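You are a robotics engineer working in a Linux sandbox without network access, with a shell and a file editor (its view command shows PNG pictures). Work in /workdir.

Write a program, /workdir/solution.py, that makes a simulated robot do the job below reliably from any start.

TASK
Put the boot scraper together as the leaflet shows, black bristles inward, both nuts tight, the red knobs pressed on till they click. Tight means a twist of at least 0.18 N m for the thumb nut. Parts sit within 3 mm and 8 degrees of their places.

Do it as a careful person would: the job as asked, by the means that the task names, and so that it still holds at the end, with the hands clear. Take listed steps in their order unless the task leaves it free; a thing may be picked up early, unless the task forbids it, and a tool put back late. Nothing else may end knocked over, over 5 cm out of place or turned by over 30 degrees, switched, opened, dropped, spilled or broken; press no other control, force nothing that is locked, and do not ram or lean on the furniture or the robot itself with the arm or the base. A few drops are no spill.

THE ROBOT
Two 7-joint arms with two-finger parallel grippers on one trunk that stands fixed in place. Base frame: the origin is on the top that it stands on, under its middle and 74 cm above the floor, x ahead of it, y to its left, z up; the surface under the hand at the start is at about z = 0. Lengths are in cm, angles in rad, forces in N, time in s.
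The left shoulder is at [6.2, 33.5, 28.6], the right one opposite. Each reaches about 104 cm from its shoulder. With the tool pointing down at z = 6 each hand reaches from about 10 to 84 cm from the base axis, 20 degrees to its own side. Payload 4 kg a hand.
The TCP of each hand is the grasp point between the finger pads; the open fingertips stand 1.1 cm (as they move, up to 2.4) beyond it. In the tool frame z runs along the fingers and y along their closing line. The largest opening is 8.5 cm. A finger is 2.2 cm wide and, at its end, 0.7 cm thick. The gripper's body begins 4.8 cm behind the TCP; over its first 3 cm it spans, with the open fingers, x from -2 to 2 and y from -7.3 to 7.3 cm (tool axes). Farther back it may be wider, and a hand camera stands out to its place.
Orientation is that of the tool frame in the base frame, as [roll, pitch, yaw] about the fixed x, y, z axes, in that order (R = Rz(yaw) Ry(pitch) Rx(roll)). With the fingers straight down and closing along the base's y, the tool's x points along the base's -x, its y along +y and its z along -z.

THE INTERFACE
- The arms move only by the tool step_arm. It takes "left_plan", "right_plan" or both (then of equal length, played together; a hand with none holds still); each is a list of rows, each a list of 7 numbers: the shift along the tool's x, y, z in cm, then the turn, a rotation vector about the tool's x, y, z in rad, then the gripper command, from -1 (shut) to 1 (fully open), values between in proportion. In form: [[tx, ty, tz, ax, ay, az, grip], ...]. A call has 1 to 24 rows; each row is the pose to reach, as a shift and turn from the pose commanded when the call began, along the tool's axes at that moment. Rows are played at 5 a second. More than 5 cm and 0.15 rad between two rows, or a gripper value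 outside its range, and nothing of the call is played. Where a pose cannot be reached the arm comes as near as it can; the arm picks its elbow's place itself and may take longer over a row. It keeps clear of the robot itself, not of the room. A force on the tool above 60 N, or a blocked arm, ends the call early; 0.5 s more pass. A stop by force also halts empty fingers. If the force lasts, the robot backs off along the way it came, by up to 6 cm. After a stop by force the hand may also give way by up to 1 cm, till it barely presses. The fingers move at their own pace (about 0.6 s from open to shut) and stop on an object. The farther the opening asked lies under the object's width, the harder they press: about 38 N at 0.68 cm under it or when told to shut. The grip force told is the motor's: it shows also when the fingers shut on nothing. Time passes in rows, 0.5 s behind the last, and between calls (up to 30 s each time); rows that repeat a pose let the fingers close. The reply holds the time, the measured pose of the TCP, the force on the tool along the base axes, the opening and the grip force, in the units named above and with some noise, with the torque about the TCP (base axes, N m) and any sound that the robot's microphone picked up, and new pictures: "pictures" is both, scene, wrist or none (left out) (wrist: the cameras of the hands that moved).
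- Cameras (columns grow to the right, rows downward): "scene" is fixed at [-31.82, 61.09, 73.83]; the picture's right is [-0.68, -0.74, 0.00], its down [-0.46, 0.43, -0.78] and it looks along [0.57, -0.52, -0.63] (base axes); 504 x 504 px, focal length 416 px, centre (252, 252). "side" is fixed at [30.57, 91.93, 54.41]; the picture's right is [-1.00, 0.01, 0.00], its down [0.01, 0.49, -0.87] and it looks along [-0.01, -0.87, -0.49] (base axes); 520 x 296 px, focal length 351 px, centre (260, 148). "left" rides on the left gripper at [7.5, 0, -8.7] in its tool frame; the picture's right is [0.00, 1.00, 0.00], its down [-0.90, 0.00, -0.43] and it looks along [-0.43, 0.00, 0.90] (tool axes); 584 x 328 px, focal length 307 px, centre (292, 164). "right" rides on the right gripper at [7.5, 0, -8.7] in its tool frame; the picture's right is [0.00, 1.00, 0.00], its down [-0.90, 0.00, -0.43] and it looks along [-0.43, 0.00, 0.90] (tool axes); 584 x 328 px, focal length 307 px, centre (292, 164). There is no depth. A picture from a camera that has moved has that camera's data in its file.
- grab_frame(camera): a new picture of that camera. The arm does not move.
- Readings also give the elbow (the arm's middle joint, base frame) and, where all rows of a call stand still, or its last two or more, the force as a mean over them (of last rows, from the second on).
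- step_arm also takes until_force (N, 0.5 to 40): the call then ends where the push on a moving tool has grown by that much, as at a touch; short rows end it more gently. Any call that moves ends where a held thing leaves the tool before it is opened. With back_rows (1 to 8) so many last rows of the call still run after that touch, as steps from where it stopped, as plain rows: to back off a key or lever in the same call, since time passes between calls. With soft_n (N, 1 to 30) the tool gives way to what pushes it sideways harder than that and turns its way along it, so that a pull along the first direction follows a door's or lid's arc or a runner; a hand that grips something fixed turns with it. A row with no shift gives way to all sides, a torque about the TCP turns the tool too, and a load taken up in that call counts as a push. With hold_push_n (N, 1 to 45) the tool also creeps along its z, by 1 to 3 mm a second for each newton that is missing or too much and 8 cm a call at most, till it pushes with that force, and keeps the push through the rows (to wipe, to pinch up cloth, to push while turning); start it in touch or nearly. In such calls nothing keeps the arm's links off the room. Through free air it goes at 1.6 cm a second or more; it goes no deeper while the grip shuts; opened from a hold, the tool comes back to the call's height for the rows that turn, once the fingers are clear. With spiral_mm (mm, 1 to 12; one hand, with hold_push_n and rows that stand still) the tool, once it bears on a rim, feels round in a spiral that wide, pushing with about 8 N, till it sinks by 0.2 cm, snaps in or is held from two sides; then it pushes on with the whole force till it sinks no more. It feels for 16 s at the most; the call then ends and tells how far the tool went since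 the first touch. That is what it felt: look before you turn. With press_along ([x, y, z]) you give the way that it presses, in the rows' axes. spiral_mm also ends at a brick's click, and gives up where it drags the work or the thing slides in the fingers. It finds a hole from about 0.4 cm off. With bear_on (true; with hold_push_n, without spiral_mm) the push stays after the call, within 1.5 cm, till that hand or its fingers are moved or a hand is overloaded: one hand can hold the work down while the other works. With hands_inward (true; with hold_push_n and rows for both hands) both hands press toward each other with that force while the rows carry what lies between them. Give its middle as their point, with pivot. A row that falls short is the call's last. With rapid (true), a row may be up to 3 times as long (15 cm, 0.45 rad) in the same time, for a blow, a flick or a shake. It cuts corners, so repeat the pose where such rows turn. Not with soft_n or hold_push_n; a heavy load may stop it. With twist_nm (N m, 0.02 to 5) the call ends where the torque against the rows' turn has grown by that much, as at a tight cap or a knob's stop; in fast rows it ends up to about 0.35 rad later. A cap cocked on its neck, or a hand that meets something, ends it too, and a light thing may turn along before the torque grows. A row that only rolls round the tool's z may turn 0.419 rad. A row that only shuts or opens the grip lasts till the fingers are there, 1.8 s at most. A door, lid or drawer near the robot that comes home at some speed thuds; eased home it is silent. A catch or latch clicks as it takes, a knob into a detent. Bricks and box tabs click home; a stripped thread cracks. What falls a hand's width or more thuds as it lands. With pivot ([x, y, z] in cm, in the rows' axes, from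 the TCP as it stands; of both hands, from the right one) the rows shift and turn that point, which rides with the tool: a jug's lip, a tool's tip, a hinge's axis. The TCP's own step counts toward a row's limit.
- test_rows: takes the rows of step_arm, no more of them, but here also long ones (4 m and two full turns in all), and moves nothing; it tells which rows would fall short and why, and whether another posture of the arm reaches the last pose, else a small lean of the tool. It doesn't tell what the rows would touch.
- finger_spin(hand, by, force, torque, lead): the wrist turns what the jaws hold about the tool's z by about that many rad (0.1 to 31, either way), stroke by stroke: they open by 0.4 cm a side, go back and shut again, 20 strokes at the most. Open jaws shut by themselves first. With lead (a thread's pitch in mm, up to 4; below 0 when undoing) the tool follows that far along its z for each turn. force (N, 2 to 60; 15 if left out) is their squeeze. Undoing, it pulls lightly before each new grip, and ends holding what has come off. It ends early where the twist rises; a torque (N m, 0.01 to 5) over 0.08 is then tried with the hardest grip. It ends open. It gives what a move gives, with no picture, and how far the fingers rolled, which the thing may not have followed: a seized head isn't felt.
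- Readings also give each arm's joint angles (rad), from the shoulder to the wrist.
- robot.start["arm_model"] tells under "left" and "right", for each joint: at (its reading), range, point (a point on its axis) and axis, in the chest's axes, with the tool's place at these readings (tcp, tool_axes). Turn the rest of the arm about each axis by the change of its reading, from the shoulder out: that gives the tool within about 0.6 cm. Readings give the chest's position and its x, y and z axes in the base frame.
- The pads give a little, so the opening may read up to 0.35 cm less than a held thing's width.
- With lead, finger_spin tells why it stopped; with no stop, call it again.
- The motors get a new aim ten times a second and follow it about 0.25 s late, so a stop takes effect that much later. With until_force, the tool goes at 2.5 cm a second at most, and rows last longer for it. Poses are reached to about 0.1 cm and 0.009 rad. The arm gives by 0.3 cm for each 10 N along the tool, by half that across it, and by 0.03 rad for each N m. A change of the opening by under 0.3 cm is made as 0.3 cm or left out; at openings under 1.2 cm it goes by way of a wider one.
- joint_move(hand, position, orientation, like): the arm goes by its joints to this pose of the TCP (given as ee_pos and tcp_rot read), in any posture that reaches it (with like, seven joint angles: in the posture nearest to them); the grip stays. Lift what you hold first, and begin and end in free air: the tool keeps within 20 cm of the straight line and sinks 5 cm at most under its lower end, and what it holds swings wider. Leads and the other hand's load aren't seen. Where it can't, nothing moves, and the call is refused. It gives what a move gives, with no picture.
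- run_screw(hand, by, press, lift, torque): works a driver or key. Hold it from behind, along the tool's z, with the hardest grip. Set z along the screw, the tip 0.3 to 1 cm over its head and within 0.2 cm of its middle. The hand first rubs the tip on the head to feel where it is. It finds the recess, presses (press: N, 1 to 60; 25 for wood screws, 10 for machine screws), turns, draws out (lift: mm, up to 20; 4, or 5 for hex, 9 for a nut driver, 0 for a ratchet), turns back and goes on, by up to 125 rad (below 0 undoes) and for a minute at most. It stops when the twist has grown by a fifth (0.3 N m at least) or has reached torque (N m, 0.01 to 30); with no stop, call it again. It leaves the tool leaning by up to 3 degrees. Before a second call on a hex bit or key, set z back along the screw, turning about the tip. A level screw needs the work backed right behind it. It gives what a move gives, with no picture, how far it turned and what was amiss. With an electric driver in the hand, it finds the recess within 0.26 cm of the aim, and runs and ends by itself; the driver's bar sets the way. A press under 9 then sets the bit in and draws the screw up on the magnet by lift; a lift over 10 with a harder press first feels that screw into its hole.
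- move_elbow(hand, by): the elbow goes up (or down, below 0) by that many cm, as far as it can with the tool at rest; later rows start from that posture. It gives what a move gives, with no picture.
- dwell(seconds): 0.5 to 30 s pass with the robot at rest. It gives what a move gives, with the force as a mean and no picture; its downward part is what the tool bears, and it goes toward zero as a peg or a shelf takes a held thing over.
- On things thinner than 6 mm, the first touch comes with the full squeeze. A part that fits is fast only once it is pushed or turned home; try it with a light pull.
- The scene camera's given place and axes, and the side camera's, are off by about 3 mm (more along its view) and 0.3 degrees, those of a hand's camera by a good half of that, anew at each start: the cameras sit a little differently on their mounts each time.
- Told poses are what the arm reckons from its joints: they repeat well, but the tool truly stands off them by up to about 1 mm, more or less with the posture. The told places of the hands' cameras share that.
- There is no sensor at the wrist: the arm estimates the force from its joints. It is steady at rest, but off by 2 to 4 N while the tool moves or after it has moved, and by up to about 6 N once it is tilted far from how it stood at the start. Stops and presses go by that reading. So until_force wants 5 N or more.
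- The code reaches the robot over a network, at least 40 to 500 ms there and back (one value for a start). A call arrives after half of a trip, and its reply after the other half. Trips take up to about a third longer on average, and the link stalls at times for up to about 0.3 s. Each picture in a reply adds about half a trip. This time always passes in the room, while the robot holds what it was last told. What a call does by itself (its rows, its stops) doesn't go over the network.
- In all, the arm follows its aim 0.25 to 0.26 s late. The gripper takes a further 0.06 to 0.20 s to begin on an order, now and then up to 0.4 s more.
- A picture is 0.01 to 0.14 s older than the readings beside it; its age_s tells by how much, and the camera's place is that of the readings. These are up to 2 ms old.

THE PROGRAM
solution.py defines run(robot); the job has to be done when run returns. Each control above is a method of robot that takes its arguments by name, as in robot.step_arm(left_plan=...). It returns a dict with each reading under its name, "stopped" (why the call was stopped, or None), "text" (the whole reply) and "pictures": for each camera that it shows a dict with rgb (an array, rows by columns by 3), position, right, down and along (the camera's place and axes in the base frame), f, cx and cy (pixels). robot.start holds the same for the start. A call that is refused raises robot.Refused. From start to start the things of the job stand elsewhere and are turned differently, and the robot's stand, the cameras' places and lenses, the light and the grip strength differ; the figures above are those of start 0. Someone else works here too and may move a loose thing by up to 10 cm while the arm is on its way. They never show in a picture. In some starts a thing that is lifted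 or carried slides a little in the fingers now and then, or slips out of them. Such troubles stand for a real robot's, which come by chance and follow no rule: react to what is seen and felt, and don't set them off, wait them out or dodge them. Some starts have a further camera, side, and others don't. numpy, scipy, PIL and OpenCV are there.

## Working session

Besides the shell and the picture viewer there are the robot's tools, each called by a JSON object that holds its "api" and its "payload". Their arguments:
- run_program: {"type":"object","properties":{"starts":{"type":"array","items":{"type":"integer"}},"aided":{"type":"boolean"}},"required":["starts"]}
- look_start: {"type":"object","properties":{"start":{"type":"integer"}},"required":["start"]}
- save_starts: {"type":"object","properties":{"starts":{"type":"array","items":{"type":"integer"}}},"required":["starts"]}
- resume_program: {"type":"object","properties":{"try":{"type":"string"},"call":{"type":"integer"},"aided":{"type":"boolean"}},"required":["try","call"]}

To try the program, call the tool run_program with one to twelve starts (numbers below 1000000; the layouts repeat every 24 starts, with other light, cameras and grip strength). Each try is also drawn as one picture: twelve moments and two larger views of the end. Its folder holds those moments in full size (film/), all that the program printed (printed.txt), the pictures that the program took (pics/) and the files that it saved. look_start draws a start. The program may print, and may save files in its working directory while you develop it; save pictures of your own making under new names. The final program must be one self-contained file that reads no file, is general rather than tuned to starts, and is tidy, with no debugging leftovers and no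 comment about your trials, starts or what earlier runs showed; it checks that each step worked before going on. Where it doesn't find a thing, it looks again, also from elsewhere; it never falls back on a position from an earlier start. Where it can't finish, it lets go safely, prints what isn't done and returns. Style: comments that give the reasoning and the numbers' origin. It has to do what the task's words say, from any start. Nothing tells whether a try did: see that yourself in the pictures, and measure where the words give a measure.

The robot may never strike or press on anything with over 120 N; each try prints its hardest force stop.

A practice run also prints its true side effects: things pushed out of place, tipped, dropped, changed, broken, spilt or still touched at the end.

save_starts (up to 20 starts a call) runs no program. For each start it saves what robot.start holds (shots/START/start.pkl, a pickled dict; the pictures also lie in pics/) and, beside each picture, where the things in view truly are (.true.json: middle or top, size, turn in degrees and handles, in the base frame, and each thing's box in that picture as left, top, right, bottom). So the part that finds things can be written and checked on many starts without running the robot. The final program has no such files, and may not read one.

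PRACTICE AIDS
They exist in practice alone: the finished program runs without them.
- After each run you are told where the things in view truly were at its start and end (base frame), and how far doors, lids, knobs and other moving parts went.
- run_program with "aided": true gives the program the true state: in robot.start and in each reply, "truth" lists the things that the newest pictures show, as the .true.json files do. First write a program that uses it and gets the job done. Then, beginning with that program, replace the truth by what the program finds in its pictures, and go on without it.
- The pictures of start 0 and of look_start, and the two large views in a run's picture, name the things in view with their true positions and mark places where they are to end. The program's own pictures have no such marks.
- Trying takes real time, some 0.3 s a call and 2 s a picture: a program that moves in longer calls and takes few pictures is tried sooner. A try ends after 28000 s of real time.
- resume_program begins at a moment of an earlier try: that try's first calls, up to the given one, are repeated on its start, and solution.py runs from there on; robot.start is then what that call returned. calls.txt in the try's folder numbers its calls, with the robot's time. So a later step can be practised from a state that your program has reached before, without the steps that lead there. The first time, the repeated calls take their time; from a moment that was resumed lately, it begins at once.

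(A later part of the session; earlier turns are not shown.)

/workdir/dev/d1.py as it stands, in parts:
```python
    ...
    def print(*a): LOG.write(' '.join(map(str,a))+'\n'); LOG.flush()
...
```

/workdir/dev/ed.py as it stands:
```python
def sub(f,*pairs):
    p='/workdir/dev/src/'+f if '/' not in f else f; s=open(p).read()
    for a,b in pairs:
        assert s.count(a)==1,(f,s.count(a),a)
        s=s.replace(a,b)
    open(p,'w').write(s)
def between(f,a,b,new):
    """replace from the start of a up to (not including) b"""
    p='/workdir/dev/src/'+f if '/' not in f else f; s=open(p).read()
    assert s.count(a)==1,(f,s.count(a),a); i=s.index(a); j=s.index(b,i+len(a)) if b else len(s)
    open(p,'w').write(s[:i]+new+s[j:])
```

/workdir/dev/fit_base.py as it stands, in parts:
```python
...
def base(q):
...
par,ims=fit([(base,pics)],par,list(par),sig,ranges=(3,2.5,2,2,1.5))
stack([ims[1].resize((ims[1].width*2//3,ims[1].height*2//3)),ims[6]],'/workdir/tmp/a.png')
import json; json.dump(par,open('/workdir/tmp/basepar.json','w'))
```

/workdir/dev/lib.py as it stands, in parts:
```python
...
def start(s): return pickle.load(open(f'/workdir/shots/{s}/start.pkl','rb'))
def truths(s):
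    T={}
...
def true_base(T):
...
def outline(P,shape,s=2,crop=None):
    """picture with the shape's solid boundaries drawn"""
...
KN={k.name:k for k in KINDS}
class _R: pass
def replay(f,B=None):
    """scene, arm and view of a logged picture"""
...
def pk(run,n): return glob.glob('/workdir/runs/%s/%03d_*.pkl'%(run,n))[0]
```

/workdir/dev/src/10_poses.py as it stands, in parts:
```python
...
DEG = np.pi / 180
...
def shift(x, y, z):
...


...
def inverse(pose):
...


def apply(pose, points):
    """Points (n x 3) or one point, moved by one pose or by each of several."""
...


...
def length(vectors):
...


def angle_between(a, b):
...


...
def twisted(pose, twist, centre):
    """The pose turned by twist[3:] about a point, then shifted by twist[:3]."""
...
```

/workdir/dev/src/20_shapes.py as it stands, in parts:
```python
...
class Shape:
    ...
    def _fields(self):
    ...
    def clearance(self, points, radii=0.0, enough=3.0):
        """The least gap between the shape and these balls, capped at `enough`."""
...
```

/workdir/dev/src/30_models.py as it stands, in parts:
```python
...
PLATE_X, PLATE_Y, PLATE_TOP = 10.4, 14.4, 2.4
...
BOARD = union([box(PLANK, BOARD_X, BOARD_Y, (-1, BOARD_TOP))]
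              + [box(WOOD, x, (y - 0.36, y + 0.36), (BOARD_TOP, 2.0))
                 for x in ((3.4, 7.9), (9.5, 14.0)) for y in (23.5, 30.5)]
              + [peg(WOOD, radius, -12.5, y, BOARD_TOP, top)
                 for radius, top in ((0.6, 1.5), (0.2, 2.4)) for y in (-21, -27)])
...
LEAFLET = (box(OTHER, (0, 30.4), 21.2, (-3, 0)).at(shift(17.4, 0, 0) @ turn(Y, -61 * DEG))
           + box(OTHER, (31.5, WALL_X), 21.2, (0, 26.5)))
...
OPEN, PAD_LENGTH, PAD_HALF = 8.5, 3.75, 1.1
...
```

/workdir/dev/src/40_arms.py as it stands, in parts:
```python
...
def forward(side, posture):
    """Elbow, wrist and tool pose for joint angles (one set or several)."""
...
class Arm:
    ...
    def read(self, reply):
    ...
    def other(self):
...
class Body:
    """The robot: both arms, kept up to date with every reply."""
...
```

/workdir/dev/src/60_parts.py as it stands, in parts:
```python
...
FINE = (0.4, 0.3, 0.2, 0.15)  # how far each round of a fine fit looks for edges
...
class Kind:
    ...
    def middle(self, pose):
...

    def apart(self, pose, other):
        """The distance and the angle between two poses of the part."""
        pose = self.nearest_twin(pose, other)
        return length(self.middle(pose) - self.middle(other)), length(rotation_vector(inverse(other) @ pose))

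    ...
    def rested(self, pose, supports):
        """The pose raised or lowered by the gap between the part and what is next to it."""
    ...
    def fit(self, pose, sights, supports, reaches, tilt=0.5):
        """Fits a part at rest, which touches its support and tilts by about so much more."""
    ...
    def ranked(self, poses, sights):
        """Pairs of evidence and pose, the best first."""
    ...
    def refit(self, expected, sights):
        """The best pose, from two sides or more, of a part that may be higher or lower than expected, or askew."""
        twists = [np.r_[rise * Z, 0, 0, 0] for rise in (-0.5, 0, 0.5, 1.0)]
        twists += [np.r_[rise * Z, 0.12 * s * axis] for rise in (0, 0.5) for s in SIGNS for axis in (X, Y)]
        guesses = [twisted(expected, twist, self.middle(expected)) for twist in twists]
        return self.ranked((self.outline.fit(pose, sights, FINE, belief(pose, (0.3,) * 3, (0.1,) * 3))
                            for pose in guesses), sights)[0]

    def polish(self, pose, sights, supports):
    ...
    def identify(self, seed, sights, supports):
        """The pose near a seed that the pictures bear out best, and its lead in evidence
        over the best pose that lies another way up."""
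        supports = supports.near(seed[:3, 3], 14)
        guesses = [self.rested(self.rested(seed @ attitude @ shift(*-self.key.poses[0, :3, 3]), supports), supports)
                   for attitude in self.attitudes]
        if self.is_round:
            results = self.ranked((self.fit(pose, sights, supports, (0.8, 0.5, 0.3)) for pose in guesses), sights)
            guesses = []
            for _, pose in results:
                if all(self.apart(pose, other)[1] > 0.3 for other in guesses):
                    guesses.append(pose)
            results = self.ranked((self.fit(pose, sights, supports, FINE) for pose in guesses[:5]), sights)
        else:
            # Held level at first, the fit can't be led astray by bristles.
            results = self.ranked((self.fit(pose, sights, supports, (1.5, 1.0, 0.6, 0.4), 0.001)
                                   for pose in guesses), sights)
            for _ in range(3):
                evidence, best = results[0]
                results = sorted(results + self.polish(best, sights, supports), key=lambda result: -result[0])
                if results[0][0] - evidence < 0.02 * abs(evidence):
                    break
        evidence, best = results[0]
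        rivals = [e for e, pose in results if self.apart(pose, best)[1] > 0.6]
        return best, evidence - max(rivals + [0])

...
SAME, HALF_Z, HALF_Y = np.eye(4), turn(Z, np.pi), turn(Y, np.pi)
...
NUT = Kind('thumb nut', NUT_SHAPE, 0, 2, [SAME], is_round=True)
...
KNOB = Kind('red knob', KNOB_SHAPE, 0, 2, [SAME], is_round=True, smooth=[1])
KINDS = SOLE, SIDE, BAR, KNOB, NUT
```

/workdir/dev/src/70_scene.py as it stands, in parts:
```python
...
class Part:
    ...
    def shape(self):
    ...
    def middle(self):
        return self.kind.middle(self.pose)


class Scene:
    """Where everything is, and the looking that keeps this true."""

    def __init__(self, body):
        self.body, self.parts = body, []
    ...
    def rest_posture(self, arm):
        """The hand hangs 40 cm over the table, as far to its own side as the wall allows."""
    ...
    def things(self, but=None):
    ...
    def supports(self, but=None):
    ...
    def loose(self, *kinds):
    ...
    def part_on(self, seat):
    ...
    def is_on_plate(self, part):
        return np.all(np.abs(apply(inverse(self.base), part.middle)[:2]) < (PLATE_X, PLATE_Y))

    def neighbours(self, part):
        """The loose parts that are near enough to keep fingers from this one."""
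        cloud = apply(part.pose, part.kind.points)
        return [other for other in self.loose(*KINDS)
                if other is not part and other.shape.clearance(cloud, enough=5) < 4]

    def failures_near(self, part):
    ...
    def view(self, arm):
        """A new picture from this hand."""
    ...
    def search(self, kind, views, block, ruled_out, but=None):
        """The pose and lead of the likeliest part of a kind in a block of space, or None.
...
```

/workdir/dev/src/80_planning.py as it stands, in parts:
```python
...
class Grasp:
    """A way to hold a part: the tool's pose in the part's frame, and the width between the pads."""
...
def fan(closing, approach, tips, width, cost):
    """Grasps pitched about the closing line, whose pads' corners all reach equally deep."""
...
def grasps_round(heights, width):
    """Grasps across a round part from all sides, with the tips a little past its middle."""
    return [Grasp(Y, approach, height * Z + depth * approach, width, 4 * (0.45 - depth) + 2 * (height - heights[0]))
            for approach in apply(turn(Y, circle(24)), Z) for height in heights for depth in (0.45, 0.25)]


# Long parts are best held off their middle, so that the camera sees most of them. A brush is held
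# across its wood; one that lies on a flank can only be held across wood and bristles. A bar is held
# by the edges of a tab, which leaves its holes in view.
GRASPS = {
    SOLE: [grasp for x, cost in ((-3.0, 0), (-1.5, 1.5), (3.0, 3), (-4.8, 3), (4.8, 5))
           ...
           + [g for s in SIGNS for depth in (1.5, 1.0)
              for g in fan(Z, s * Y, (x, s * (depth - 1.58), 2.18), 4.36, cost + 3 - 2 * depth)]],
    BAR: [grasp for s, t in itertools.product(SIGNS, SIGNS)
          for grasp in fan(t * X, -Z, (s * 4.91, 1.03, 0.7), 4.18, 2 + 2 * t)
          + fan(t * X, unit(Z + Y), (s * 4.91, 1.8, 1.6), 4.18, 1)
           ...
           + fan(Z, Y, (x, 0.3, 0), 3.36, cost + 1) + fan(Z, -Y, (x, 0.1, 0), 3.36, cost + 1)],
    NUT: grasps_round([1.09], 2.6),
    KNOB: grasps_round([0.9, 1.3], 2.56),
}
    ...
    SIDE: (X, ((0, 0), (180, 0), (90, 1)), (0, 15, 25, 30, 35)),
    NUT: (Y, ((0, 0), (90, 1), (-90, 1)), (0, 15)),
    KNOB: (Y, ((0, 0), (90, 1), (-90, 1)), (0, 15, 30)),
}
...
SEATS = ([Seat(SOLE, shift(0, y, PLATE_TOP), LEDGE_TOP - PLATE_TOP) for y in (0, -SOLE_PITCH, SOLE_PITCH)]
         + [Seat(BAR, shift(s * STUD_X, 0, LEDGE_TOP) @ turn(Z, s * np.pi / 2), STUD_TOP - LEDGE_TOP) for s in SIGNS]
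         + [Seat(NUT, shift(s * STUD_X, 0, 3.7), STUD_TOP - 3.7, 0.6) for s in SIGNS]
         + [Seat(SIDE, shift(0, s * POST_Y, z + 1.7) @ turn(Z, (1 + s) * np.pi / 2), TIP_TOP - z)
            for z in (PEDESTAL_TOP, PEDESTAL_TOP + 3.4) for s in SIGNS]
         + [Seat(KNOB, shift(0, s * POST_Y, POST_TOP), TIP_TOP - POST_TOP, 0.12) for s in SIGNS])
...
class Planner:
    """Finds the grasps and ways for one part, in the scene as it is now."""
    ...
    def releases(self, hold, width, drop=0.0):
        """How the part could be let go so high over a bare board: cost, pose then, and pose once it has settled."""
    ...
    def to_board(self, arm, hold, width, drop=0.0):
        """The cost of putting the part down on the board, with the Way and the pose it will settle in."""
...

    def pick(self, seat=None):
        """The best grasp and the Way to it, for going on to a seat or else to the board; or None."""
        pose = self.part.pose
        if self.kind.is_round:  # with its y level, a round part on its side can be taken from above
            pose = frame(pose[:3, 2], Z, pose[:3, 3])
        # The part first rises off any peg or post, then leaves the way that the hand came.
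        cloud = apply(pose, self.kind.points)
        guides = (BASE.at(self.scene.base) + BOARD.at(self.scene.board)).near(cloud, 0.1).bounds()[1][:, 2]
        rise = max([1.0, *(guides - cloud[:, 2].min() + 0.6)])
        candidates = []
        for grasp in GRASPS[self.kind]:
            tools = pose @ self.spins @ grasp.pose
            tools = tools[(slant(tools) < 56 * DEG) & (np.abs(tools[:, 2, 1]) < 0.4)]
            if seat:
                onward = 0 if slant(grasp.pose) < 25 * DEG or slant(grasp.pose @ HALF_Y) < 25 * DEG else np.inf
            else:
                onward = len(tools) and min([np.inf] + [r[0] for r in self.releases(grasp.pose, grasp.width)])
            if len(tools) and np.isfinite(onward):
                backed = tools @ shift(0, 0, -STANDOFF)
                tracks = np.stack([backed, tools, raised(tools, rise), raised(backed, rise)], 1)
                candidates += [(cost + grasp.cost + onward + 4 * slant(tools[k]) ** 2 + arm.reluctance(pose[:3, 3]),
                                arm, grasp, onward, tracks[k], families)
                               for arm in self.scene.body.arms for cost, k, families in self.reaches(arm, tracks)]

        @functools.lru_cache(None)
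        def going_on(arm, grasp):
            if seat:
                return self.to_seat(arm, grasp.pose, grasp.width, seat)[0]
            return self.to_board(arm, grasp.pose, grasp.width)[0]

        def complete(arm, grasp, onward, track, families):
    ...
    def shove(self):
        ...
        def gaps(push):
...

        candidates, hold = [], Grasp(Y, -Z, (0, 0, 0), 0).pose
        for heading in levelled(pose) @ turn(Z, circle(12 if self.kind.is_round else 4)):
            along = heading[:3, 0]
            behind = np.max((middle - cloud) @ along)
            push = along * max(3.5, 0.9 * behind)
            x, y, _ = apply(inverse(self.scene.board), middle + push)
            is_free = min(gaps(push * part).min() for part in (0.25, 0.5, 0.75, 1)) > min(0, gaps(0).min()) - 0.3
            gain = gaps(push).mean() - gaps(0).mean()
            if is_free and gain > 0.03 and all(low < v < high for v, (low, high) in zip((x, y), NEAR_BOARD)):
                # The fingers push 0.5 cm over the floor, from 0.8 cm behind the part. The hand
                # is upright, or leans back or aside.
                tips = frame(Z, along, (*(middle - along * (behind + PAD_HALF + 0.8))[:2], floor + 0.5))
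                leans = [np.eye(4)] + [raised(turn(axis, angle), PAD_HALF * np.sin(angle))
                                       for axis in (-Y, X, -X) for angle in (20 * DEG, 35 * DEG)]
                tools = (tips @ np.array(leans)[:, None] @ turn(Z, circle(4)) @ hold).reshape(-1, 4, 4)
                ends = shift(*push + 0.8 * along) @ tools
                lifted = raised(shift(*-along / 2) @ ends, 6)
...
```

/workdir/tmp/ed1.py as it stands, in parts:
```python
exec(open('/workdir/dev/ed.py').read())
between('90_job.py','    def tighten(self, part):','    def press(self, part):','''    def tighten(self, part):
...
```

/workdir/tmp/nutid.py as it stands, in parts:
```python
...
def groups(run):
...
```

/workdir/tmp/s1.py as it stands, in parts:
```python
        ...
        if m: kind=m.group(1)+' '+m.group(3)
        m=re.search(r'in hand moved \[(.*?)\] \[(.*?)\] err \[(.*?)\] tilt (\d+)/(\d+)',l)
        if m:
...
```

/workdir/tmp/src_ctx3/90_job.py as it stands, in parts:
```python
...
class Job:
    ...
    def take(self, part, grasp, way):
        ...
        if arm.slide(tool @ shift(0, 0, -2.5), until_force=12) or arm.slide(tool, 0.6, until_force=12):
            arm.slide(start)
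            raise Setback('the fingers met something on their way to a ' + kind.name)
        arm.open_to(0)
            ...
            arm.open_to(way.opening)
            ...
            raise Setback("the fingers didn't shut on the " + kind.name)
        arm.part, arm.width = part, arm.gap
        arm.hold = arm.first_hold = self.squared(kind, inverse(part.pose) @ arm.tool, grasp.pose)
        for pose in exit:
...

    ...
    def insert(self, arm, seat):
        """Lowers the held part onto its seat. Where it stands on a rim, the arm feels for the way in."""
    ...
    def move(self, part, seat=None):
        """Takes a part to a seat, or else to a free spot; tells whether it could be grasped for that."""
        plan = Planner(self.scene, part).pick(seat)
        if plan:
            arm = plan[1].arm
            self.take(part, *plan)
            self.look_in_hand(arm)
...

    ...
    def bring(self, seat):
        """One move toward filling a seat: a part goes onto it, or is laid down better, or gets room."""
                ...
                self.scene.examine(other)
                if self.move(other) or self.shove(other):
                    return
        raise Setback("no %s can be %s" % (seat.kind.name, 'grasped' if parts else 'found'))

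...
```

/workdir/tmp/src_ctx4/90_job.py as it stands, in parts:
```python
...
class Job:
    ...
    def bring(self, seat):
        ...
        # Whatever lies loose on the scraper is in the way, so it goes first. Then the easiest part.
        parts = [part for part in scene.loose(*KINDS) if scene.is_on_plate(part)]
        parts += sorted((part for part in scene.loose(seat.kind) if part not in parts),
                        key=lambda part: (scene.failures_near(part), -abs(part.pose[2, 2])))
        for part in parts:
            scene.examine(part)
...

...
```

```bash
cd /workdir && python3 - <<'E'
exec(open('/workdir/dev/ed.py').read())
sub('/workdir/dev/src/60_parts.py',
("""    def apart(self, pose, other):
""","""    def turned_over(self, pose):
        \"\"\"A round part the other way up, with its body where it was. The two look much alike.\"\"\"
        return pose @ self.key.poses[0] @ HALF_Y @ inverse(self.key.poses[0])

    def apart(self, pose, other):
"""),
("""        guesses = [twisted(expected, twist, self.middle(expected)) for twist in twists]
        return""","""        guesses = [twisted(expected, twist, self.middle(expected)) for twist in twists]
        if self.is_round:
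            guesses += [self.turned_over(pose) for pose in guesses[1:3]]
        return"""),
("""            results = self.ranked((self.fit(pose, sights, supports, FINE) for pose in guesses[:5]), sights)
""","""            guesses = [self.fit(pose, sights, supports, FINE) for pose in guesses[:5]]
            guesses += [self.fit(self.turned_over(pose), sights, supports, FINE) for pose in guesses]
            results = self.ranked(guesses, sights)
"""))
E
cat > tmp/nutid2.py <<'E'
import sys; sys.path.insert(0,'/workdir/tmp')
from nutid import *
for run in sys.argv[1:]:
    for name,at,ns,line in groups(run):
        R=[replay(pk(run,n)) for n in ns[:2]]; views=[r[3] for r in R]; P,sc,arm,_=R[-1]; kind=KN[name]
        part=min(sc.loose(kind),key=lambda p:length(apply(inverse(sc.base),p.middle)-at))
        x,y,z=apply(inverse(sc.board),part.middle); r=kind.outline.radius+4
        f=sc.search(kind,views,((x-r,x+r),(y-r,y+r),(max(1,z-6),max(9,z+4))),[],part)
        T=[t for t in (P['truth'] or []) if t['name']==name and length(np.array(t['centre'])-part.middle)<2]
        if f is None: print(run,name,ns,'NONE'); continue
        tilt=angle_between(f[0][:3,2],Z)/DEG; tt=T[0]['tilt'] if T else int(re.search(r'tilt (\d+)',line)[1])
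        print(run[4:],name,ns,'tilt %.0f true %s%d lead %.0f'%(tilt,'' if T else '~',tt,f[1]),'<<<<' if abs(tilt-tt)>12 else '',flush=True)
E
export OMP_NUM_THREADS=1; (python3 tmp/nutid2.py 029_start495 029_start500 029_start493 023_start114 > tmp/a0.txt &  python3 tmp/nutid2.py 029_start502 029_start498 022_start4 022_start13 023_start110 026_start244 026_start246 > tmp/a1.txt; wait); cat tmp/a0.txt tmp/a1.txt
```

```text
start495 thumb nut [62, 63] tilt 2 true 0 lead 57 
start495 thumb nut [70, 71] tilt 2 true ~2 lead 62 
start495 thumb nut [81, 82] tilt 178 true ~178 lead 40 
start495 thumb nut [91, 92] tilt 179 true ~179 lead 26 
start495 thumb nut [101, 102] tilt 179 true ~179 lead 28 
start495 thumb nut [111, 112] tilt 179 true ~1 lead 22 <<<<
start495 thumb nut [129, 130, 131] tilt 23 true 180 lead 1 <<<<
start495 thumb nut [140, 141, 142] tilt 145 true 180 lead 6 <<<<
start500 thumb nut [68, 69] tilt 1 true 0 lead 44 
start500 thumb nut [76, 77] tilt 2 true 0 lead 69 
start500 thumb nut [87, 88] tilt 2 true 0 lead 69 
start500 thumb nut [98, 99] tilt 179 true 180 lead 23 
start500 thumb nut [101, 102] tilt 179 true 180 lead 23 
start500 thumb nut [111, 112] tilt 179 true 180 lead 19 
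start500 thumb nut [125, 126] tilt 179 true 180 lead 18 
start500 thumb nut [135, 136] tilt 179 true 180 lead 20 
start500 thumb nut [145, 146] tilt 179 true 180 lead 19 
start500 thumb nut [163, 164] tilt 178 true 180 lead 19 
start500 thumb nut [170, 171, 172] tilt 1 true 180 lead 22 <<<<
start500 thumb nut [186, 187, 188] tilt 22 true 180 lead 2 <<<<
start500 thumb nut [202, 203, 204] tilt 31 true 180 lead 2 <<<<
start493 thumb nut [46, 47] tilt 2 true 0 lead 64 
start493 thumb nut [57, 58] tilt 27 true 24 lead 40 
start493 red knob [100, 101] tilt 1 true 0 lead 53 
start493 red knob [109, 110] tilt 2 true 0 lead 50 
start114 thumb nut [58, 59] tilt 2 true 0 lead 66 
start114 thumb nut [69, 70] tilt 55 true 52 lead 77 
start114 thumb nut [80, 81] tilt 178 true 180 lead 41 
start114 thumb nut [83, 84] tilt 1 true ~1 lead 66 
start114 red knob [126, 127] tilt 2 true 0 lead 49 
start114 red knob [135, 136] tilt 1 true 0 lead 49 
start502 thumb nut [59, 60] tilt 1 true 0 lead 65 
start502 thumb nut [70, 71] tilt 89 true 90 lead 59 
start502 thumb nut [74, 75] tilt 88 true 90 lead 66 
start502 thumb nut [78, 79] tilt 1 true 0 lead 63 
start502 red knob [121, 122] tilt 2 true 0 lead 55 
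start502 red knob [130, 131] tilt 86 true 87 lead 27 
start502 red knob [134, 135] tilt 87 true 87 lead 24 
start502 red knob [138, 139] tilt 2 true 0 lead 57 
start498 thumb nut [49, 50] tilt 1 true 0 lead 51 
start498 thumb nut [60, 61] tilt 53 true 52 lead 76 
start498 thumb nut [64, 65] tilt 1 true 0 lead 66 
start498 red knob [107, 108] tilt 2 true 0 lead 52 
start498 red knob [116, 117] tilt 1 true 0 lead 52 
start4 thumb nut [46, 47] tilt 1 true 0 lead 48 
start4 thumb nut [57, 58] tilt 51 true 52 lead 77 
start4 thumb nut [65, 66] tilt 89 true 90 lead 59 
start4 thumb nut [69, 70] tilt 88 true 90 lead 65 
start4 thumb nut [73, 74] tilt 2 true 0 lead 60 
start4 red knob [116, 117] tilt 2 true 0 lead 50 
start4 red knob [125, 126] tilt 2 true 0 lead 48 
start13 thumb nut [57, 58] tilt 2 true 0 lead 60 
start13 thumb nut [68, 69] tilt 24 true 24 lead 55 
start13 thumb nut [79, 80] tilt 2 true 0 lead 55 
start13 red knob [122, 123] tilt 2 true 0 lead 50 
start13 red knob [131, 132] tilt 2 true 0 lead 50 
start13 red knob [140, 141] tilt 85 true 87 lead 32 
start13 red knob [144, 145] tilt 1 true 0 lead 51 
start13 red knob [153, 154] tilt 1 true 0 lead 48 
start110 thumb nut [46, 47] tilt 2 true 0 lead 61 
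start110 thumb nut [57, 58] tilt 1 true 0 lead 55 
start110 thumb nut [61, 62] tilt 1 true 0 lead 53 
start110 red knob [200, 201] tilt 3 true 0 lead 48 
start110 red knob [209, 210] tilt 179 true 180 lead 101 
start110 red knob [218, 219] tilt 179 true ~179 lead 74 
start110 red knob [222, 223] tilt 90 true 90 lead 26 
start110 red knob [226, 227] tilt 2 true 0 lead 53 
start244 thumb nut [49, 50] tilt 1 true 0 lead 52 
start244 thumb nut [60, 61] tilt 50 true 52 lead 90 
start244 thumb nut [64, 65] tilt 88 true 90 lead 78 
start244 thumb nut [73, 74] tilt 88 true 90 lead 61 
start244 thumb nut [77, 78] tilt 2 true 0 lead 64 
start244 red knob [120, 121] tilt 1 true 0 lead 50 
start244 red knob [129, 130] tilt 2 true 0 lead 52 
start246 thumb nut [47, 48] tilt 2 true 0 lead 50 
start246 thumb nut [49, 50] tilt 1 true 0 lead 48 
start246 thumb nut [60, 61] tilt 1 true 0 lead 56 
start246 thumb nut [63, 64] tilt 4 true 0 lead 46 
start246 thumb nut [67, 68] tilt 2 true 0 lead 56 
start246 red knob [110, 111] tilt 2 true 0 lead 45 
start246 red knob [128, 129] tilt 2 true 0 lead 51 
```

```bash
cd /workdir && python3 - <<'E'
exec(open('/workdir/dev/ed.py').read())
sub('/workdir/dev/src/60_parts.py',
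("""            results = self.ranked(guesses, sights)
""","""            results = self.ranked(guesses, sights)
            # On a pin it stands plumb, and seems to float or to be sunk in.
            plumb = self.refit(shift(*self.middle(results[0][1]) - self.outline.middle), sights)
            results = sorted(results + [(0.99 * plumb[0], plumb[1])], key=lambda result: -result[0])
"""),
("""            guesses += [self.turned_over(pose) for pose in guesses[1:3]]
""","""            guesses += [self.turned_over(pose) for pose in guesses[:4]]
"""))
E
export OMP_NUM_THREADS=1; (python3 tmp/nutid2.py 029_start495 029_start500 029_start493 023_start114 > tmp/b0.txt &  python3 tmp/nutid2.py 029_start502 029_start498 022_start4 022_start13 023_start110 026_start244 026_start246 > tmp/b1.txt; wait); cat tmp/a0.txt tmp/a1.txt > tmp/a2.txt; cat tmp/b0.txt tmp/b1.txt | diff - tmp/a2.txt | grep "^<"
```

```text
< start495 thumb nut [129, 130, 131] tilt 179 true 180 lead 41 
< start495 thumb nut [140, 141, 142] tilt 179 true 180 lead 32 
< start500 thumb nut [163, 164] tilt 178 true 180 lead 22 
< start500 thumb nut [170, 171, 172] tilt 178 true 180 lead 23 
< start500 thumb nut [186, 187, 188] tilt 179 true 180 lead 45 
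< start500 thumb nut [202, 203, 204] tilt 178 true 180 lead 37 
```

```bash
cd /workdir && python3 - <<'E'
exec(open('/workdir/dev/ed.py').read())
sub('/workdir/dev/src/80_planning.py',
("""    \"\"\"Grasps across a round part from all sides, with the tips a little past its middle.\"\"\"
    return [Grasp(Y, approach, height * Z + depth * approach, width, 4 * (0.45 - depth) + 2 * (height - heights[0]))
            for approach in apply(turn(Y, circle(24)), Z) for height in heights for depth in (0.45, 0.25)]
""","""    \"\"\"Grasps across a round part from all sides, with the tips past its middle: the farther, the safer.\"\"\"
    return [Grasp(Y, approach, height * Z + depth * approach, width, 4 * (0.7 - depth) + 2 * (height - heights[0]))
            for approach in apply(turn(Y, circle(24)), Z) for height in heights for depth in (0.7, 0.45, 0.25)]


def grasps_by_corner(height, width):
    \"\"\"Slanted grasps of a part that lies on its head, so low that only a corner of the pads gets at it.\"\"\"
    return [Grasp(Y, apply(turn(Y, s * pitch), Z), (-s * back, 0, height) + apply(turn(Y, s * pitch), s * PAD_HALF * X),
                  width, 3 + 2 * back)
            for s in SIGNS for pitch in np.array([25, 35, 45]) * DEG for back in (0.1, 0.35)]
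"""),
("""# across its wood; one that lies on a flank can only be held across wood and bristles. A bar is held
# by the edges of a tab, which leaves its holes in view.
""","""# across its wood; one that lies on a flank is held across wood and bristles, or at a pinch by its
# tongue. A bar is held by the edges of a tab, which leaves its holes in view.
"""),
("""              for g in fan(Z, s * Y, (x, s * (depth - 1.58), 2.18), 4.36, cost + 3 - 2 * depth)]],
""","""              for g in fan(Z, s * Y, (x, s * (depth - 1.58), 2.18), 4.36, cost + 3 - 2 * depth)]]
    + [Grasp(t * Z, s * Y, (x, s * 0.6, 0.475), 0.95, 10) for s in SIGNS for t in SIGNS for x in (-7.45, 7.45)],
"""),
("""    NUT: grasps_round([1.09], 2.6),
""","""    NUT: grasps_round([1.09], 2.6) + grasps_by_corner(1.37, 2.6),
"""),
("""    NUT: (Y, ((0, 0), (90, 1), (-90, 1)), (0, 15)),
""","""    NUT: (Y, ((0, 0), (90, 1), (-90, 1)), (0, 10, 15, 20)),
"""))
sub('/workdir/dev/src/70_scene.py',
("""    def neighbours(self, part):
        \"\"\"The loose parts that are near enough to keep fingers from this one.\"\"\"
        cloud = apply(part.pose, part.kind.points)
        return [other for other in self.loose(*KINDS)
                if other is not part and other.shape.clearance(cloud, enough=5) < 4]
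""","""    def is_held_down(self, part):
        \"\"\"Whether a part is fast on its seat, or has a later one resting on it.\"\"\"
        later = [other for other in self.parts
                 if part.seat and other.seat and SEATS.index(other.seat) > SEATS.index(part.seat)]
        return part.is_home or any(part.gap_to(other) < 0.5 for other in later)

    def neighbours(self, part):
        \"\"\"The parts that are near enough to keep fingers from this one and can be taken away, loose ones first.\"\"\"
        near = [other for other in self.parts if other is not part and part.gap_to(other) < 4]
        return sorted((other for other in near if not self.is_held_down(other)),
                      key=lambda other: (other.seat is not None, part.gap_to(other)))
"""),
("""        return self.kind.middle(self.pose)


class Scene:""","""        return self.kind.middle(self.pose)

    def gap_to(self, other):
        return other.shape.clearance(apply(self.pose, self.kind.points), enough=5)


class Scene:"""))
sub('/workdir/dev/src/90_job.py',
("""        parts = [part for part in scene.loose(*KINDS) if scene.is_on_plate(part)]
        parts += sorted((part for part in scene.loose(seat.kind) if part not in parts),
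                        key=lambda part: (scene.failures_near(part), -abs(part.pose[2, 2])))
""","""        parts = [part for part in scene.loose(*KINDS) if scene.is_on_plate(part)] or sorted(
            scene.loose(seat.kind), key=lambda part: (scene.failures_near(part), -abs(part.pose[2, 2])))
"""),
("""                if self.move(other) or self.shove(other):
""","""                if self.move(other) or (not other.seat and self.shove(other)):
"""),
("""            arm.part, arm.width = part, arm.gap
""","""            arm.part, arm.width, part.seat = part, arm.gap, None
"""))
E
cat > dev/drop.py <<'E'
"""drop.py KIND N SEED: drops a part over the scraper in a small physics model of my own shapes, then plays the planner's logic"""
import sys; sys.path.insert(0,'/workdir/dev')
from lib import *
import mujoco,time
def geoms(shape,nut=False):
    s=''
    for pose,h,r,p in zip(*shape._fields()):
        if p==HOLE: continue
        q=Rotation.from_matrix(pose[:3,:3]).as_quat()[[3,0,1,2]]; pos=' '.join(map(str,pose[:3,3]/100)); q=' '.join(map(str,q))
        rho={BRASS:8500,STEEL:7800,WOOD:700,BROWN:300,BLACK:300}.get(p,1000)
        if nut and h[0]>1: s+='<geom type="mesh" mesh="head" density="8500"/>'
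        else: s+='<geom type="%s" size="%s" pos="%s" quat="%s" density="%d"/>'%('cylinder' if r else 'box',' '.join(map(str,(h[[0,2]] if r else h)/100)),pos,q,rho)
    return s
HEAD=' '.join('%f %f %f'%(1.35*np.cos(a)/100,1.35*np.sin(a)/100,z/100) for a in circle(12) for z in (.58,1.6))
def drop(static,kind,pose,rng):
    m=mujoco.MjModel.from_xml_string('<mujoco><option timestep="0.001"/><default><geom friction="0.6 0.005 0.0005" condim="6" solref="0.004 0.6"/></default><asset><mesh name="head" vertex="%s"/></asset><worldbody><geom type="plane" size="2 2 1"/>%s<body><freejoint/>%s</body></worldbody></mujoco>'%(HEAD,geoms(static),geoms(kind.shape,kind is NUT)))
    d=mujoco.MjData(m); d.qpos[:3]=pose[:3,3]/100; d.qpos[3:]=Rotation.from_matrix(pose[:3,:3]).as_quat()[[3,0,1,2]]; d.qvel[:2]=rng.normal(0,.08,2); d.qvel[3:]=rng.normal(0,2,3)
    for _ in range(2500): mujoco.mj_step(m,d)
    T=shift(*d.qpos[:3]*100); T[:3,:3]=Rotation.from_quat(d.qpos[[4,5,6,3]]).as_matrix(); return T
def scene(s):
    S=start(s); r=_R(); r.start=S; body=Body(r); sc=Scene.__new__(Scene); sc.body=body; sc.base=sc.board=true_base(truths(s)); sc.parts=[]; sc.failures=[]; sc.phantoms=[]
    for arm in body.arms: arm.rest=arm.posture=sc.rest_posture(arm); arm.tool=forward(arm.side,arm.posture)[2]
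    return sc
class Dry(Job):
    def move(self,part,seat=None):
        plan=Planner(self.scene,part).pick(seat)
        if plan is None: return False
        g,way=plan; part.seat=None
        if seat: part.pose=self.scene.base@seat.pose; part.seat=seat; self.notes.append('seat')
        else:
            pl=Planner(self.scene,part); part.pose=pl.to_board(way.arm,g.pose,g.width)[1][1]
            self.notes.append(('down' if part is self.part else 'other')+'%.0f'%(angle_between(part.pose[:3,2],Z)/DEG))
        return True
    def shove(self,part):
        plan=Planner(self.scene,part).shove()
        if plan is None: return False
        part.pose=part.kind.rested(plan[1],self.scene.supports(part)); self.notes.append('shove'); return True
def case(kind,seed,where):
    rng=np.random.default_rng(seed); s=int(rng.integers(24)); sc=scene(s)
    k=int(rng.choice([i for i,seat in enumerate(SEATS) if seat.kind is kind]))
    for seat in SEATS[:k]:
        p=Part(seat.kind,sc.base@seat.pose); p.seat=seat; p.is_home=seat.kind in (NUT,KNOB); sc.parts.append(p)
    static=BOARD+sc.things().at(inverse(sc.base))
    xy=rng.uniform(-1,1,2)*(11,15) if where=='plate' else rng.uniform((-22,-40),(12,40))
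    while where!='plate' and np.all(np.abs(xy)<(11,15)): xy=rng.uniform((-22,-40),(12,40))
    pose=shift(*xy,rng.uniform(17,25) if where=='plate' else rng.uniform(6,20))@turn(Z,rng.uniform(0,7))@turn(X,rng.normal(0,.3))@turn(Y,rng.normal(0,.3))
    part=Part(kind,sc.base@drop(static,kind,pose,rng)); sc.parts.append(part); return s,k,sc,part
Scene.examine=lambda self,part:None
if __name__=='__main__':
  where=sys.argv[4]
  for name in sys.argv[1].split(','):
    kind=[k for k in KINDS if name in k.name][0]; ok=0
    for seed in range(int(sys.argv[3]),int(sys.argv[3])+int(sys.argv[2])):
        s,k,sc,part=case(kind,seed,where); job=Dry(sc); job.part=part; job.notes=[]; t0=time.time()
        at=apply(inverse(sc.base),part.middle).round(1); R=(inverse(sc.base)@part.pose)
        for _ in range(7):
            free=[seat for seat in SEATS[:k+1] if not sc.part_on(seat)]
            if not free: break
            try: job.bring(free[0])
            except Setback as e: job.notes.append('STUCK'); break
        good=all(sc.part_on(seat) for seat in SEATS[:k+1]); ok+=good
        print('ok ' if good else 'BAD',name,seed,'lay',s,'seat',k,at,'tilt %.0f up %s'%(angle_between(R[:3,2],Z)/DEG,R[2,:3].round(1)),'yaw %.0f'%(np.arctan2(R[1,0],R[0,0])/DEG),*job.notes,'%.0fs'%(time.time()-t0),flush=True)
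    print('==',name,where,ok,'of',sys.argv[2],flush=True)
E
export OMP_NUM_THREADS=1; (timeout 550 python3 dev/drop.py nut,knob,bar,sole,side 24 0 board > tmp/a0.txt 2>&1 & timeout 550 python3 dev/drop.py sole,nut 30 100 plate > tmp/a1.txt 2>&1; wait); grep -v "^ok" tmp/a0.txt tmp/a1.txt | cut -d: -f2; grep "nut.*tilt 1[78]" tmp/a0.txt
```

```text
Traceback (most recent call last)
  File "/workdir/dev/drop.py", line 54, in <module>
    s,k,sc,part=case(kind,seed,where); job=Dry(sc); job.part=part; job.notes=[]; t0=time.time()
                ~~~~^^^^^^^^^^^^^^^^^
  File "/workdir/dev/drop.py", line 39, in case
    rng=np.random.default_rng(seed); s=int(rng.integers(24)); sc=scene(s)
                                                                 ~~~~~^^^
  File "/workdir/dev/drop.py", line 21, in scene
    S=start(s); r=_R(); r.start=S; body=Body(r); sc=Scene.__new__(Scene); sc.body=body; sc.base=sc.board=true_base(truths(s)); sc.parts=[]; sc.failures=[]; sc.phantoms=[]
                  ^^
NameError
Traceback (most recent call last)
  File "/workdir/dev/drop.py", line 54, in <module>
    s,k,sc,part=case(kind,seed,where); job=Dry(sc); job.part=part; job.notes=[]; t0=time.time()
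                ~~~~^^^^^^^^^^^^^^^^^
  File "/workdir/dev/drop.py", line 39, in case
    rng=np.random.default_rng(seed); s=int(rng.integers(24)); sc=scene(s)
                                                                 ~~~~~^^^
  File "/workdir/dev/drop.py", line 21, in scene
    S=start(s); r=_R(); r.start=S; body=Body(r); sc=Scene.__new__(Scene); sc.body=body; sc.base=sc.board=true_base(truths(s)); sc.parts=[]; sc.failures=[]; sc.phantoms=[]
                  ^^
NameError
```

```bash
cd /workdir && sed -i 's/r=_R(); r.start=S/r=types.SimpleNamespace(start=S)/' dev/drop.py && export OMP_NUM_THREADS=1; (timeout 550 python3 dev/drop.py nut,knob,bar,sole,side 24 0 board > tmp/a0.txt 2>&1 & timeout 550 python3 dev/drop.py sole,nut 30 100 plate > tmp/a1.txt 2>&1; wait); grep -hv "^ok" tmp/a0.txt tmp/a1.txt | cut -c1-150; grep "nut.*tilt 1[78]" tmp/a0.txt
```

```text
== nut board 24 of 24
BAD knob 8 lay 17 seat 11 [ 22.  -10.4   1.3] tilt 90 up [ 1.  -0.2 -0. ] yaw -91 STUCK 2s
== knob board 23 of 24
BAD bar 3 lay 19 seat 3 [-15.2  26.    2.6] tilt 90 up [ 0. -1. -0.] yaw 39 STUCK 0s
BAD bar 9 lay 10 seat 4 [-14.8   5.3   1.9] tilt 161 up [ 0.1  0.3 -0.9] yaw -42 STUCK 3s
BAD bar 11 lay 3 seat 3 [-26.1 -23.    1.4] tilt 90 up [-0. -1. -0.] yaw 19 STUCK 0s
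BAD bar 21 lay 7 seat 4 [-5.5 18.3  2. ] tilt 152 up [ 0.   0.5 -0.9] yaw -149 STUCK 1s
== bar board 20 of 24
BAD sole 7 lay 22 seat 1 [14.  24.2  3.3] tilt 114 up [-0.   0.9 -0.4] yaw 130 shove STUCK 0s
BAD sole 9 lay 10 seat 2 [-10.9   9.3   5. ] tilt 26 up [ 0.2 -0.4  0.9] yaw -29 other0 seat other0 seat other0 seat other0 28s
== sole board 22 of 24
BAD side 21 lay 7 seat 10 [102.2 813.1   1.7] tilt 0 up [-0.  0.  1.] yaw 61 STUCK 1s
== side board 23 of 24
BAD sole 105 lay 6 seat 1 [14.  -9.8  3.9] tilt 32 up [0.  0.5 0.8] yaw 105 other0 seat other0 seat other0 seat other0 16s
BAD sole 117 lay 3 seat 2 [-12.2   5.4   4.2] tilt 120 up [-0.1  0.9 -0.5] yaw -136 other0 seat other0 seat other0 seat other0 28s
== sole plate 28 of 30
BAD nut 107 lay 2 seat 6 [1.7 2.4 3.7] tilt 90 up [ 1.  -0.3  0. ] yaw 180 STUCK 2s
BAD nut 108 lay 0 seat 6 [ 1.9 -8.   3.2] tilt 0 up [0. 0. 1.] yaw -7 STUCK 11s
BAD nut 109 lay 13 seat 6 [18.6 15.6  0.8] tilt 180 up [ 0. -0. -1.] yaw 37 STUCK 5s
BAD nut 118 lay 9 seat 6 [ 22.3 -11.6   0.8] tilt 180 up [ 0. -0. -1.] yaw -154 STUCK 2s
BAD nut 119 lay 10 seat 6 [ 2.9 10.3  3.7] tilt 90 up [0.3 1.  0. ] yaw -102 STUCK 7s
BAD nut 125 lay 10 seat 6 [-1.2 -9.3  3.2] tilt 180 up [-0. -0. -1.] yaw 101 shove STUCK 13s
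BAD nut 126 lay 7 seat 5 [ 40.2 -33.1   1.3] tilt 90 up [-0.7 -0.7  0. ] yaw -44 STUCK 1s
BAD nut 128 lay 17 seat 6 [-1.6 -2.3  7.1] tilt 88 up [-0.4 -0.9  0. ] yaw 143 other0 STUCK 7s
== nut plate 22 of 30
ok  nut 1 lay 11 seat 6 [  6.7 -28.7   2. ] tilt 180 up [-0. -0. -1.] yaw 76 down90 down90 down0 seat 8s
ok  nut 2 lay 20 seat 5 [-7.2 25.6  2. ] tilt 180 up [-0. -0. -1.] yaw -46 down90 down0 seat 6s
ok  nut 4 lay 17 seat 6 [-4.7 32.9  2. ] tilt 180 up [-0. -0. -1.] yaw 76 down90 down0 seat 6s
ok  nut 8 lay 17 seat 5 [14.2 -9.5  2. ] tilt 180 up [-0. -0. -1.] yaw -22 down90 down0 seat 8s
ok  nut 10 lay 18 seat 6 [-12.4  30.9   2. ] tilt 180 up [-0. -0. -1.] yaw 116 down90 down0 seat 6s
ok  nut 11 lay 3 seat 5 [-28.3 -25.9   0.8] tilt 180 up [-0.  0. -1.] yaw -176 down90 down0 seat 7s
ok  nut 12 lay 14 seat 5 [  8.  -21.1   2. ] tilt 180 up [-0. -0. -1.] yaw -142 down90 down0 seat 7s
ok  nut 14 lay 3 seat 6 [-6.7 22.1  2. ] tilt 180 up [-0. -0. -1.] yaw 64 down90 down0 seat 7s
ok  nut 16 lay 12 seat 6 [-10.3 -31.2   2. ] tilt 180 up [-0. -0. -1.] yaw -151 down90 down0 seat 6s
ok  nut 20 lay 21 seat 5 [-12.6 -33.4   2. ] tilt 180 up [-0. -0. -1.] yaw 60 down90 down0 seat 6s
```

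```bash
cd /workdir && python3 - <<'E'
exec(open('/workdir/dev/ed.py').read())
sub('/workdir/dev/src/70_scene.py',
("""        return np.all(np.abs(apply(inverse(self.base), part.middle)[:2]) < (PLATE_X, PLATE_Y))
""","""        \"\"\"Whether any of a part is over the scraper's plate.\"\"\"
        cloud = apply(inverse(self.base) @ part.pose, part.kind.points)
        return np.any(np.all(np.abs(cloud[:, :2]) < (PLATE_X - 0.3, PLATE_Y - 0.3), 1))
"""))
sub('/workdir/dev/src/80_planning.py',
("""    def pick(self, seat=None):
""","""    def pick(self, seat=None, drop=0.0):
"""),
("""(np.abs(tools[:, 2, 1]) < 0.4)]""","""(np.abs(tools[:, 2, 1]) < 0.7)]"""),
("""                onward = len(tools) and min([np.inf] + [r[0] for r in self.releases(grasp.pose, grasp.width)])
""","""                onward = len(tools) and min([np.inf] + [r[0] for r in self.releases(grasp.pose, grasp.width, drop)])
"""),
("""            return self.to_board(arm, grasp.pose, grasp.width)[0]
""","""            return self.to_board(arm, grasp.pose, grasp.width, drop)[0]
"""),
("""            gain = gaps(push).mean() - gaps(0).mean()
""","""            # It should gain room, or at least get away from the scraper.
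            away = np.diff(length([middle, middle + push] - self.scene.base[:3, 3]))[0]
            gain = gaps(push).mean() - gaps(0).mean() + 0.05 * away * self.scene.is_on_plate(self.part)
"""))
sub('/workdir/dev/src/90_job.py',
("""        plan = Planner(self.scene, part).pick(seat)
        if plan is None:
            return False
""","""        planner = Planner(self.scene, part)
        plan = planner.pick(seat) or (not seat and planner.pick(drop=1.0))
        if not plan:
            return False
"""))
sub('/workdir/dev/drop.py',
("""        plan=Planner(self.scene,part).pick(seat)
        if plan is None: return False
""","""        pl=Planner(self.scene,part); plan=pl.pick(seat) or (not seat and pl.pick(drop=1.0))
        if not plan: return False
"""),
("""part.pose=pl.to_board(way.arm,g.pose,g.width)[1][1]
""","""part.pose=(pl.to_board(way.arm,g.pose,g.width)[1] or self.notes.append('drop') or pl.to_board(way.arm,g.pose,g.width,1.0)[1])[1]
"""),
("static=BOARD+sc","static=BOARD+LEAFLET+sc"))
E
export OMP_NUM_THREADS=1; (timeout 570 python3 dev/drop.py bar,sole,side 24 0 board > tmp/a0.txt 2>&1; timeout 300 python3 dev/drop.py knob 30 100 plate > tmp/a2.txt 2>&1) & timeout 570 python3 dev/drop.py sole,nut 30 100 plate > tmp/a1.txt 2>&1; wait; grep -h "^BAD\|==\|drop" tmp/a0.txt tmp/a1.txt tmp/a2.txt | cut -c1-150
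```

```text
ok  bar 3 lay 19 seat 3 [-15.2  26.    2.6] tilt 90 up [ 0. -1. -0.] yaw 39 drop down0 seat 2s
ok  bar 8 lay 17 seat 3 [ 10.9 -10.5   3.7] tilt 96 up [-0.1 -1.  -0.1] yaw -21 drop down0 seat 4s
BAD bar 9 lay 10 seat 4 [-14.8   5.3   1.9] tilt 161 up [ 0.1  0.3 -0.9] yaw -42 STUCK 3s
ok  bar 11 lay 3 seat 3 [-26.1 -23.    1.4] tilt 90 up [-0. -1. -0.] yaw 19 drop down0 seat 3s
BAD bar 21 lay 7 seat 4 [-5.5 18.3  2. ] tilt 152 up [ 0.   0.5 -0.9] yaw -149 shove shove shove shove STUCK 4s
== bar board 22 of 24
== sole board 24 of 24
BAD side 21 lay 7 seat 10 [102.2 813.1   1.7] tilt 0 up [-0.  0.  1.] yaw 61 STUCK 2s
== side board 23 of 24
== sole plate 30 of 30
BAD nut 107 lay 2 seat 6 [1.7 2.4 3.7] tilt 90 up [ 1.  -0.3  0. ] yaw 180 STUCK 3s
BAD nut 108 lay 0 seat 6 [ 1.9 -8.   3.2] tilt 0 up [0. 0. 1.] yaw -7 STUCK 12s
BAD nut 119 lay 10 seat 6 [ 2.9 10.3  3.7] tilt 90 up [0.3 1.  0. ] yaw -102 STUCK 10s
BAD nut 125 lay 10 seat 6 [-1.2 -9.3  3.2] tilt 180 up [-0. -0. -1.] yaw 101 shove STUCK 21s
BAD nut 128 lay 17 seat 6 [-1.6 -2.3  7.1] tilt 88 up [-0.4 -0.9  0. ] yaw 143 other0 STUCK 9s
== nut plate 25 of 30
BAD knob 101 lay 7 seat 12 [-1.2 -2.5  5.4] tilt 100 up [ 0.2 -1.  -0.2] yaw 180 STUCK 8s
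BAD knob 104 lay 16 seat 12 [ 5.7 -8.6  3.7] tilt 90 up [ 0.8  0.6 -0. ] yaw 90 STUCK 21s
BAD knob 110 lay 14 seat 12 [1.7 2.5 5.4] tilt 100 up [-0.9 -0.4 -0.2] yaw -22 STUCK 8s
BAD knob 113 lay 6 seat 11 [-6.2 -9.7  3.7] tilt 90 up [ 0.4  0.9 -0. ] yaw 172 STUCK 14s
BAD knob 119 lay 10 seat 12 [5.8 9.5 3.7] tilt 90 up [-0.4 -0.9 -0. ] yaw -95 STUCK 14s
BAD knob 129 lay 13 seat 11 [-25.8  23.9   1.3] tilt 90 up [-0.1 -1.  -0. ] yaw -129 STUCK 4s
== knob plate 24 of 30
```

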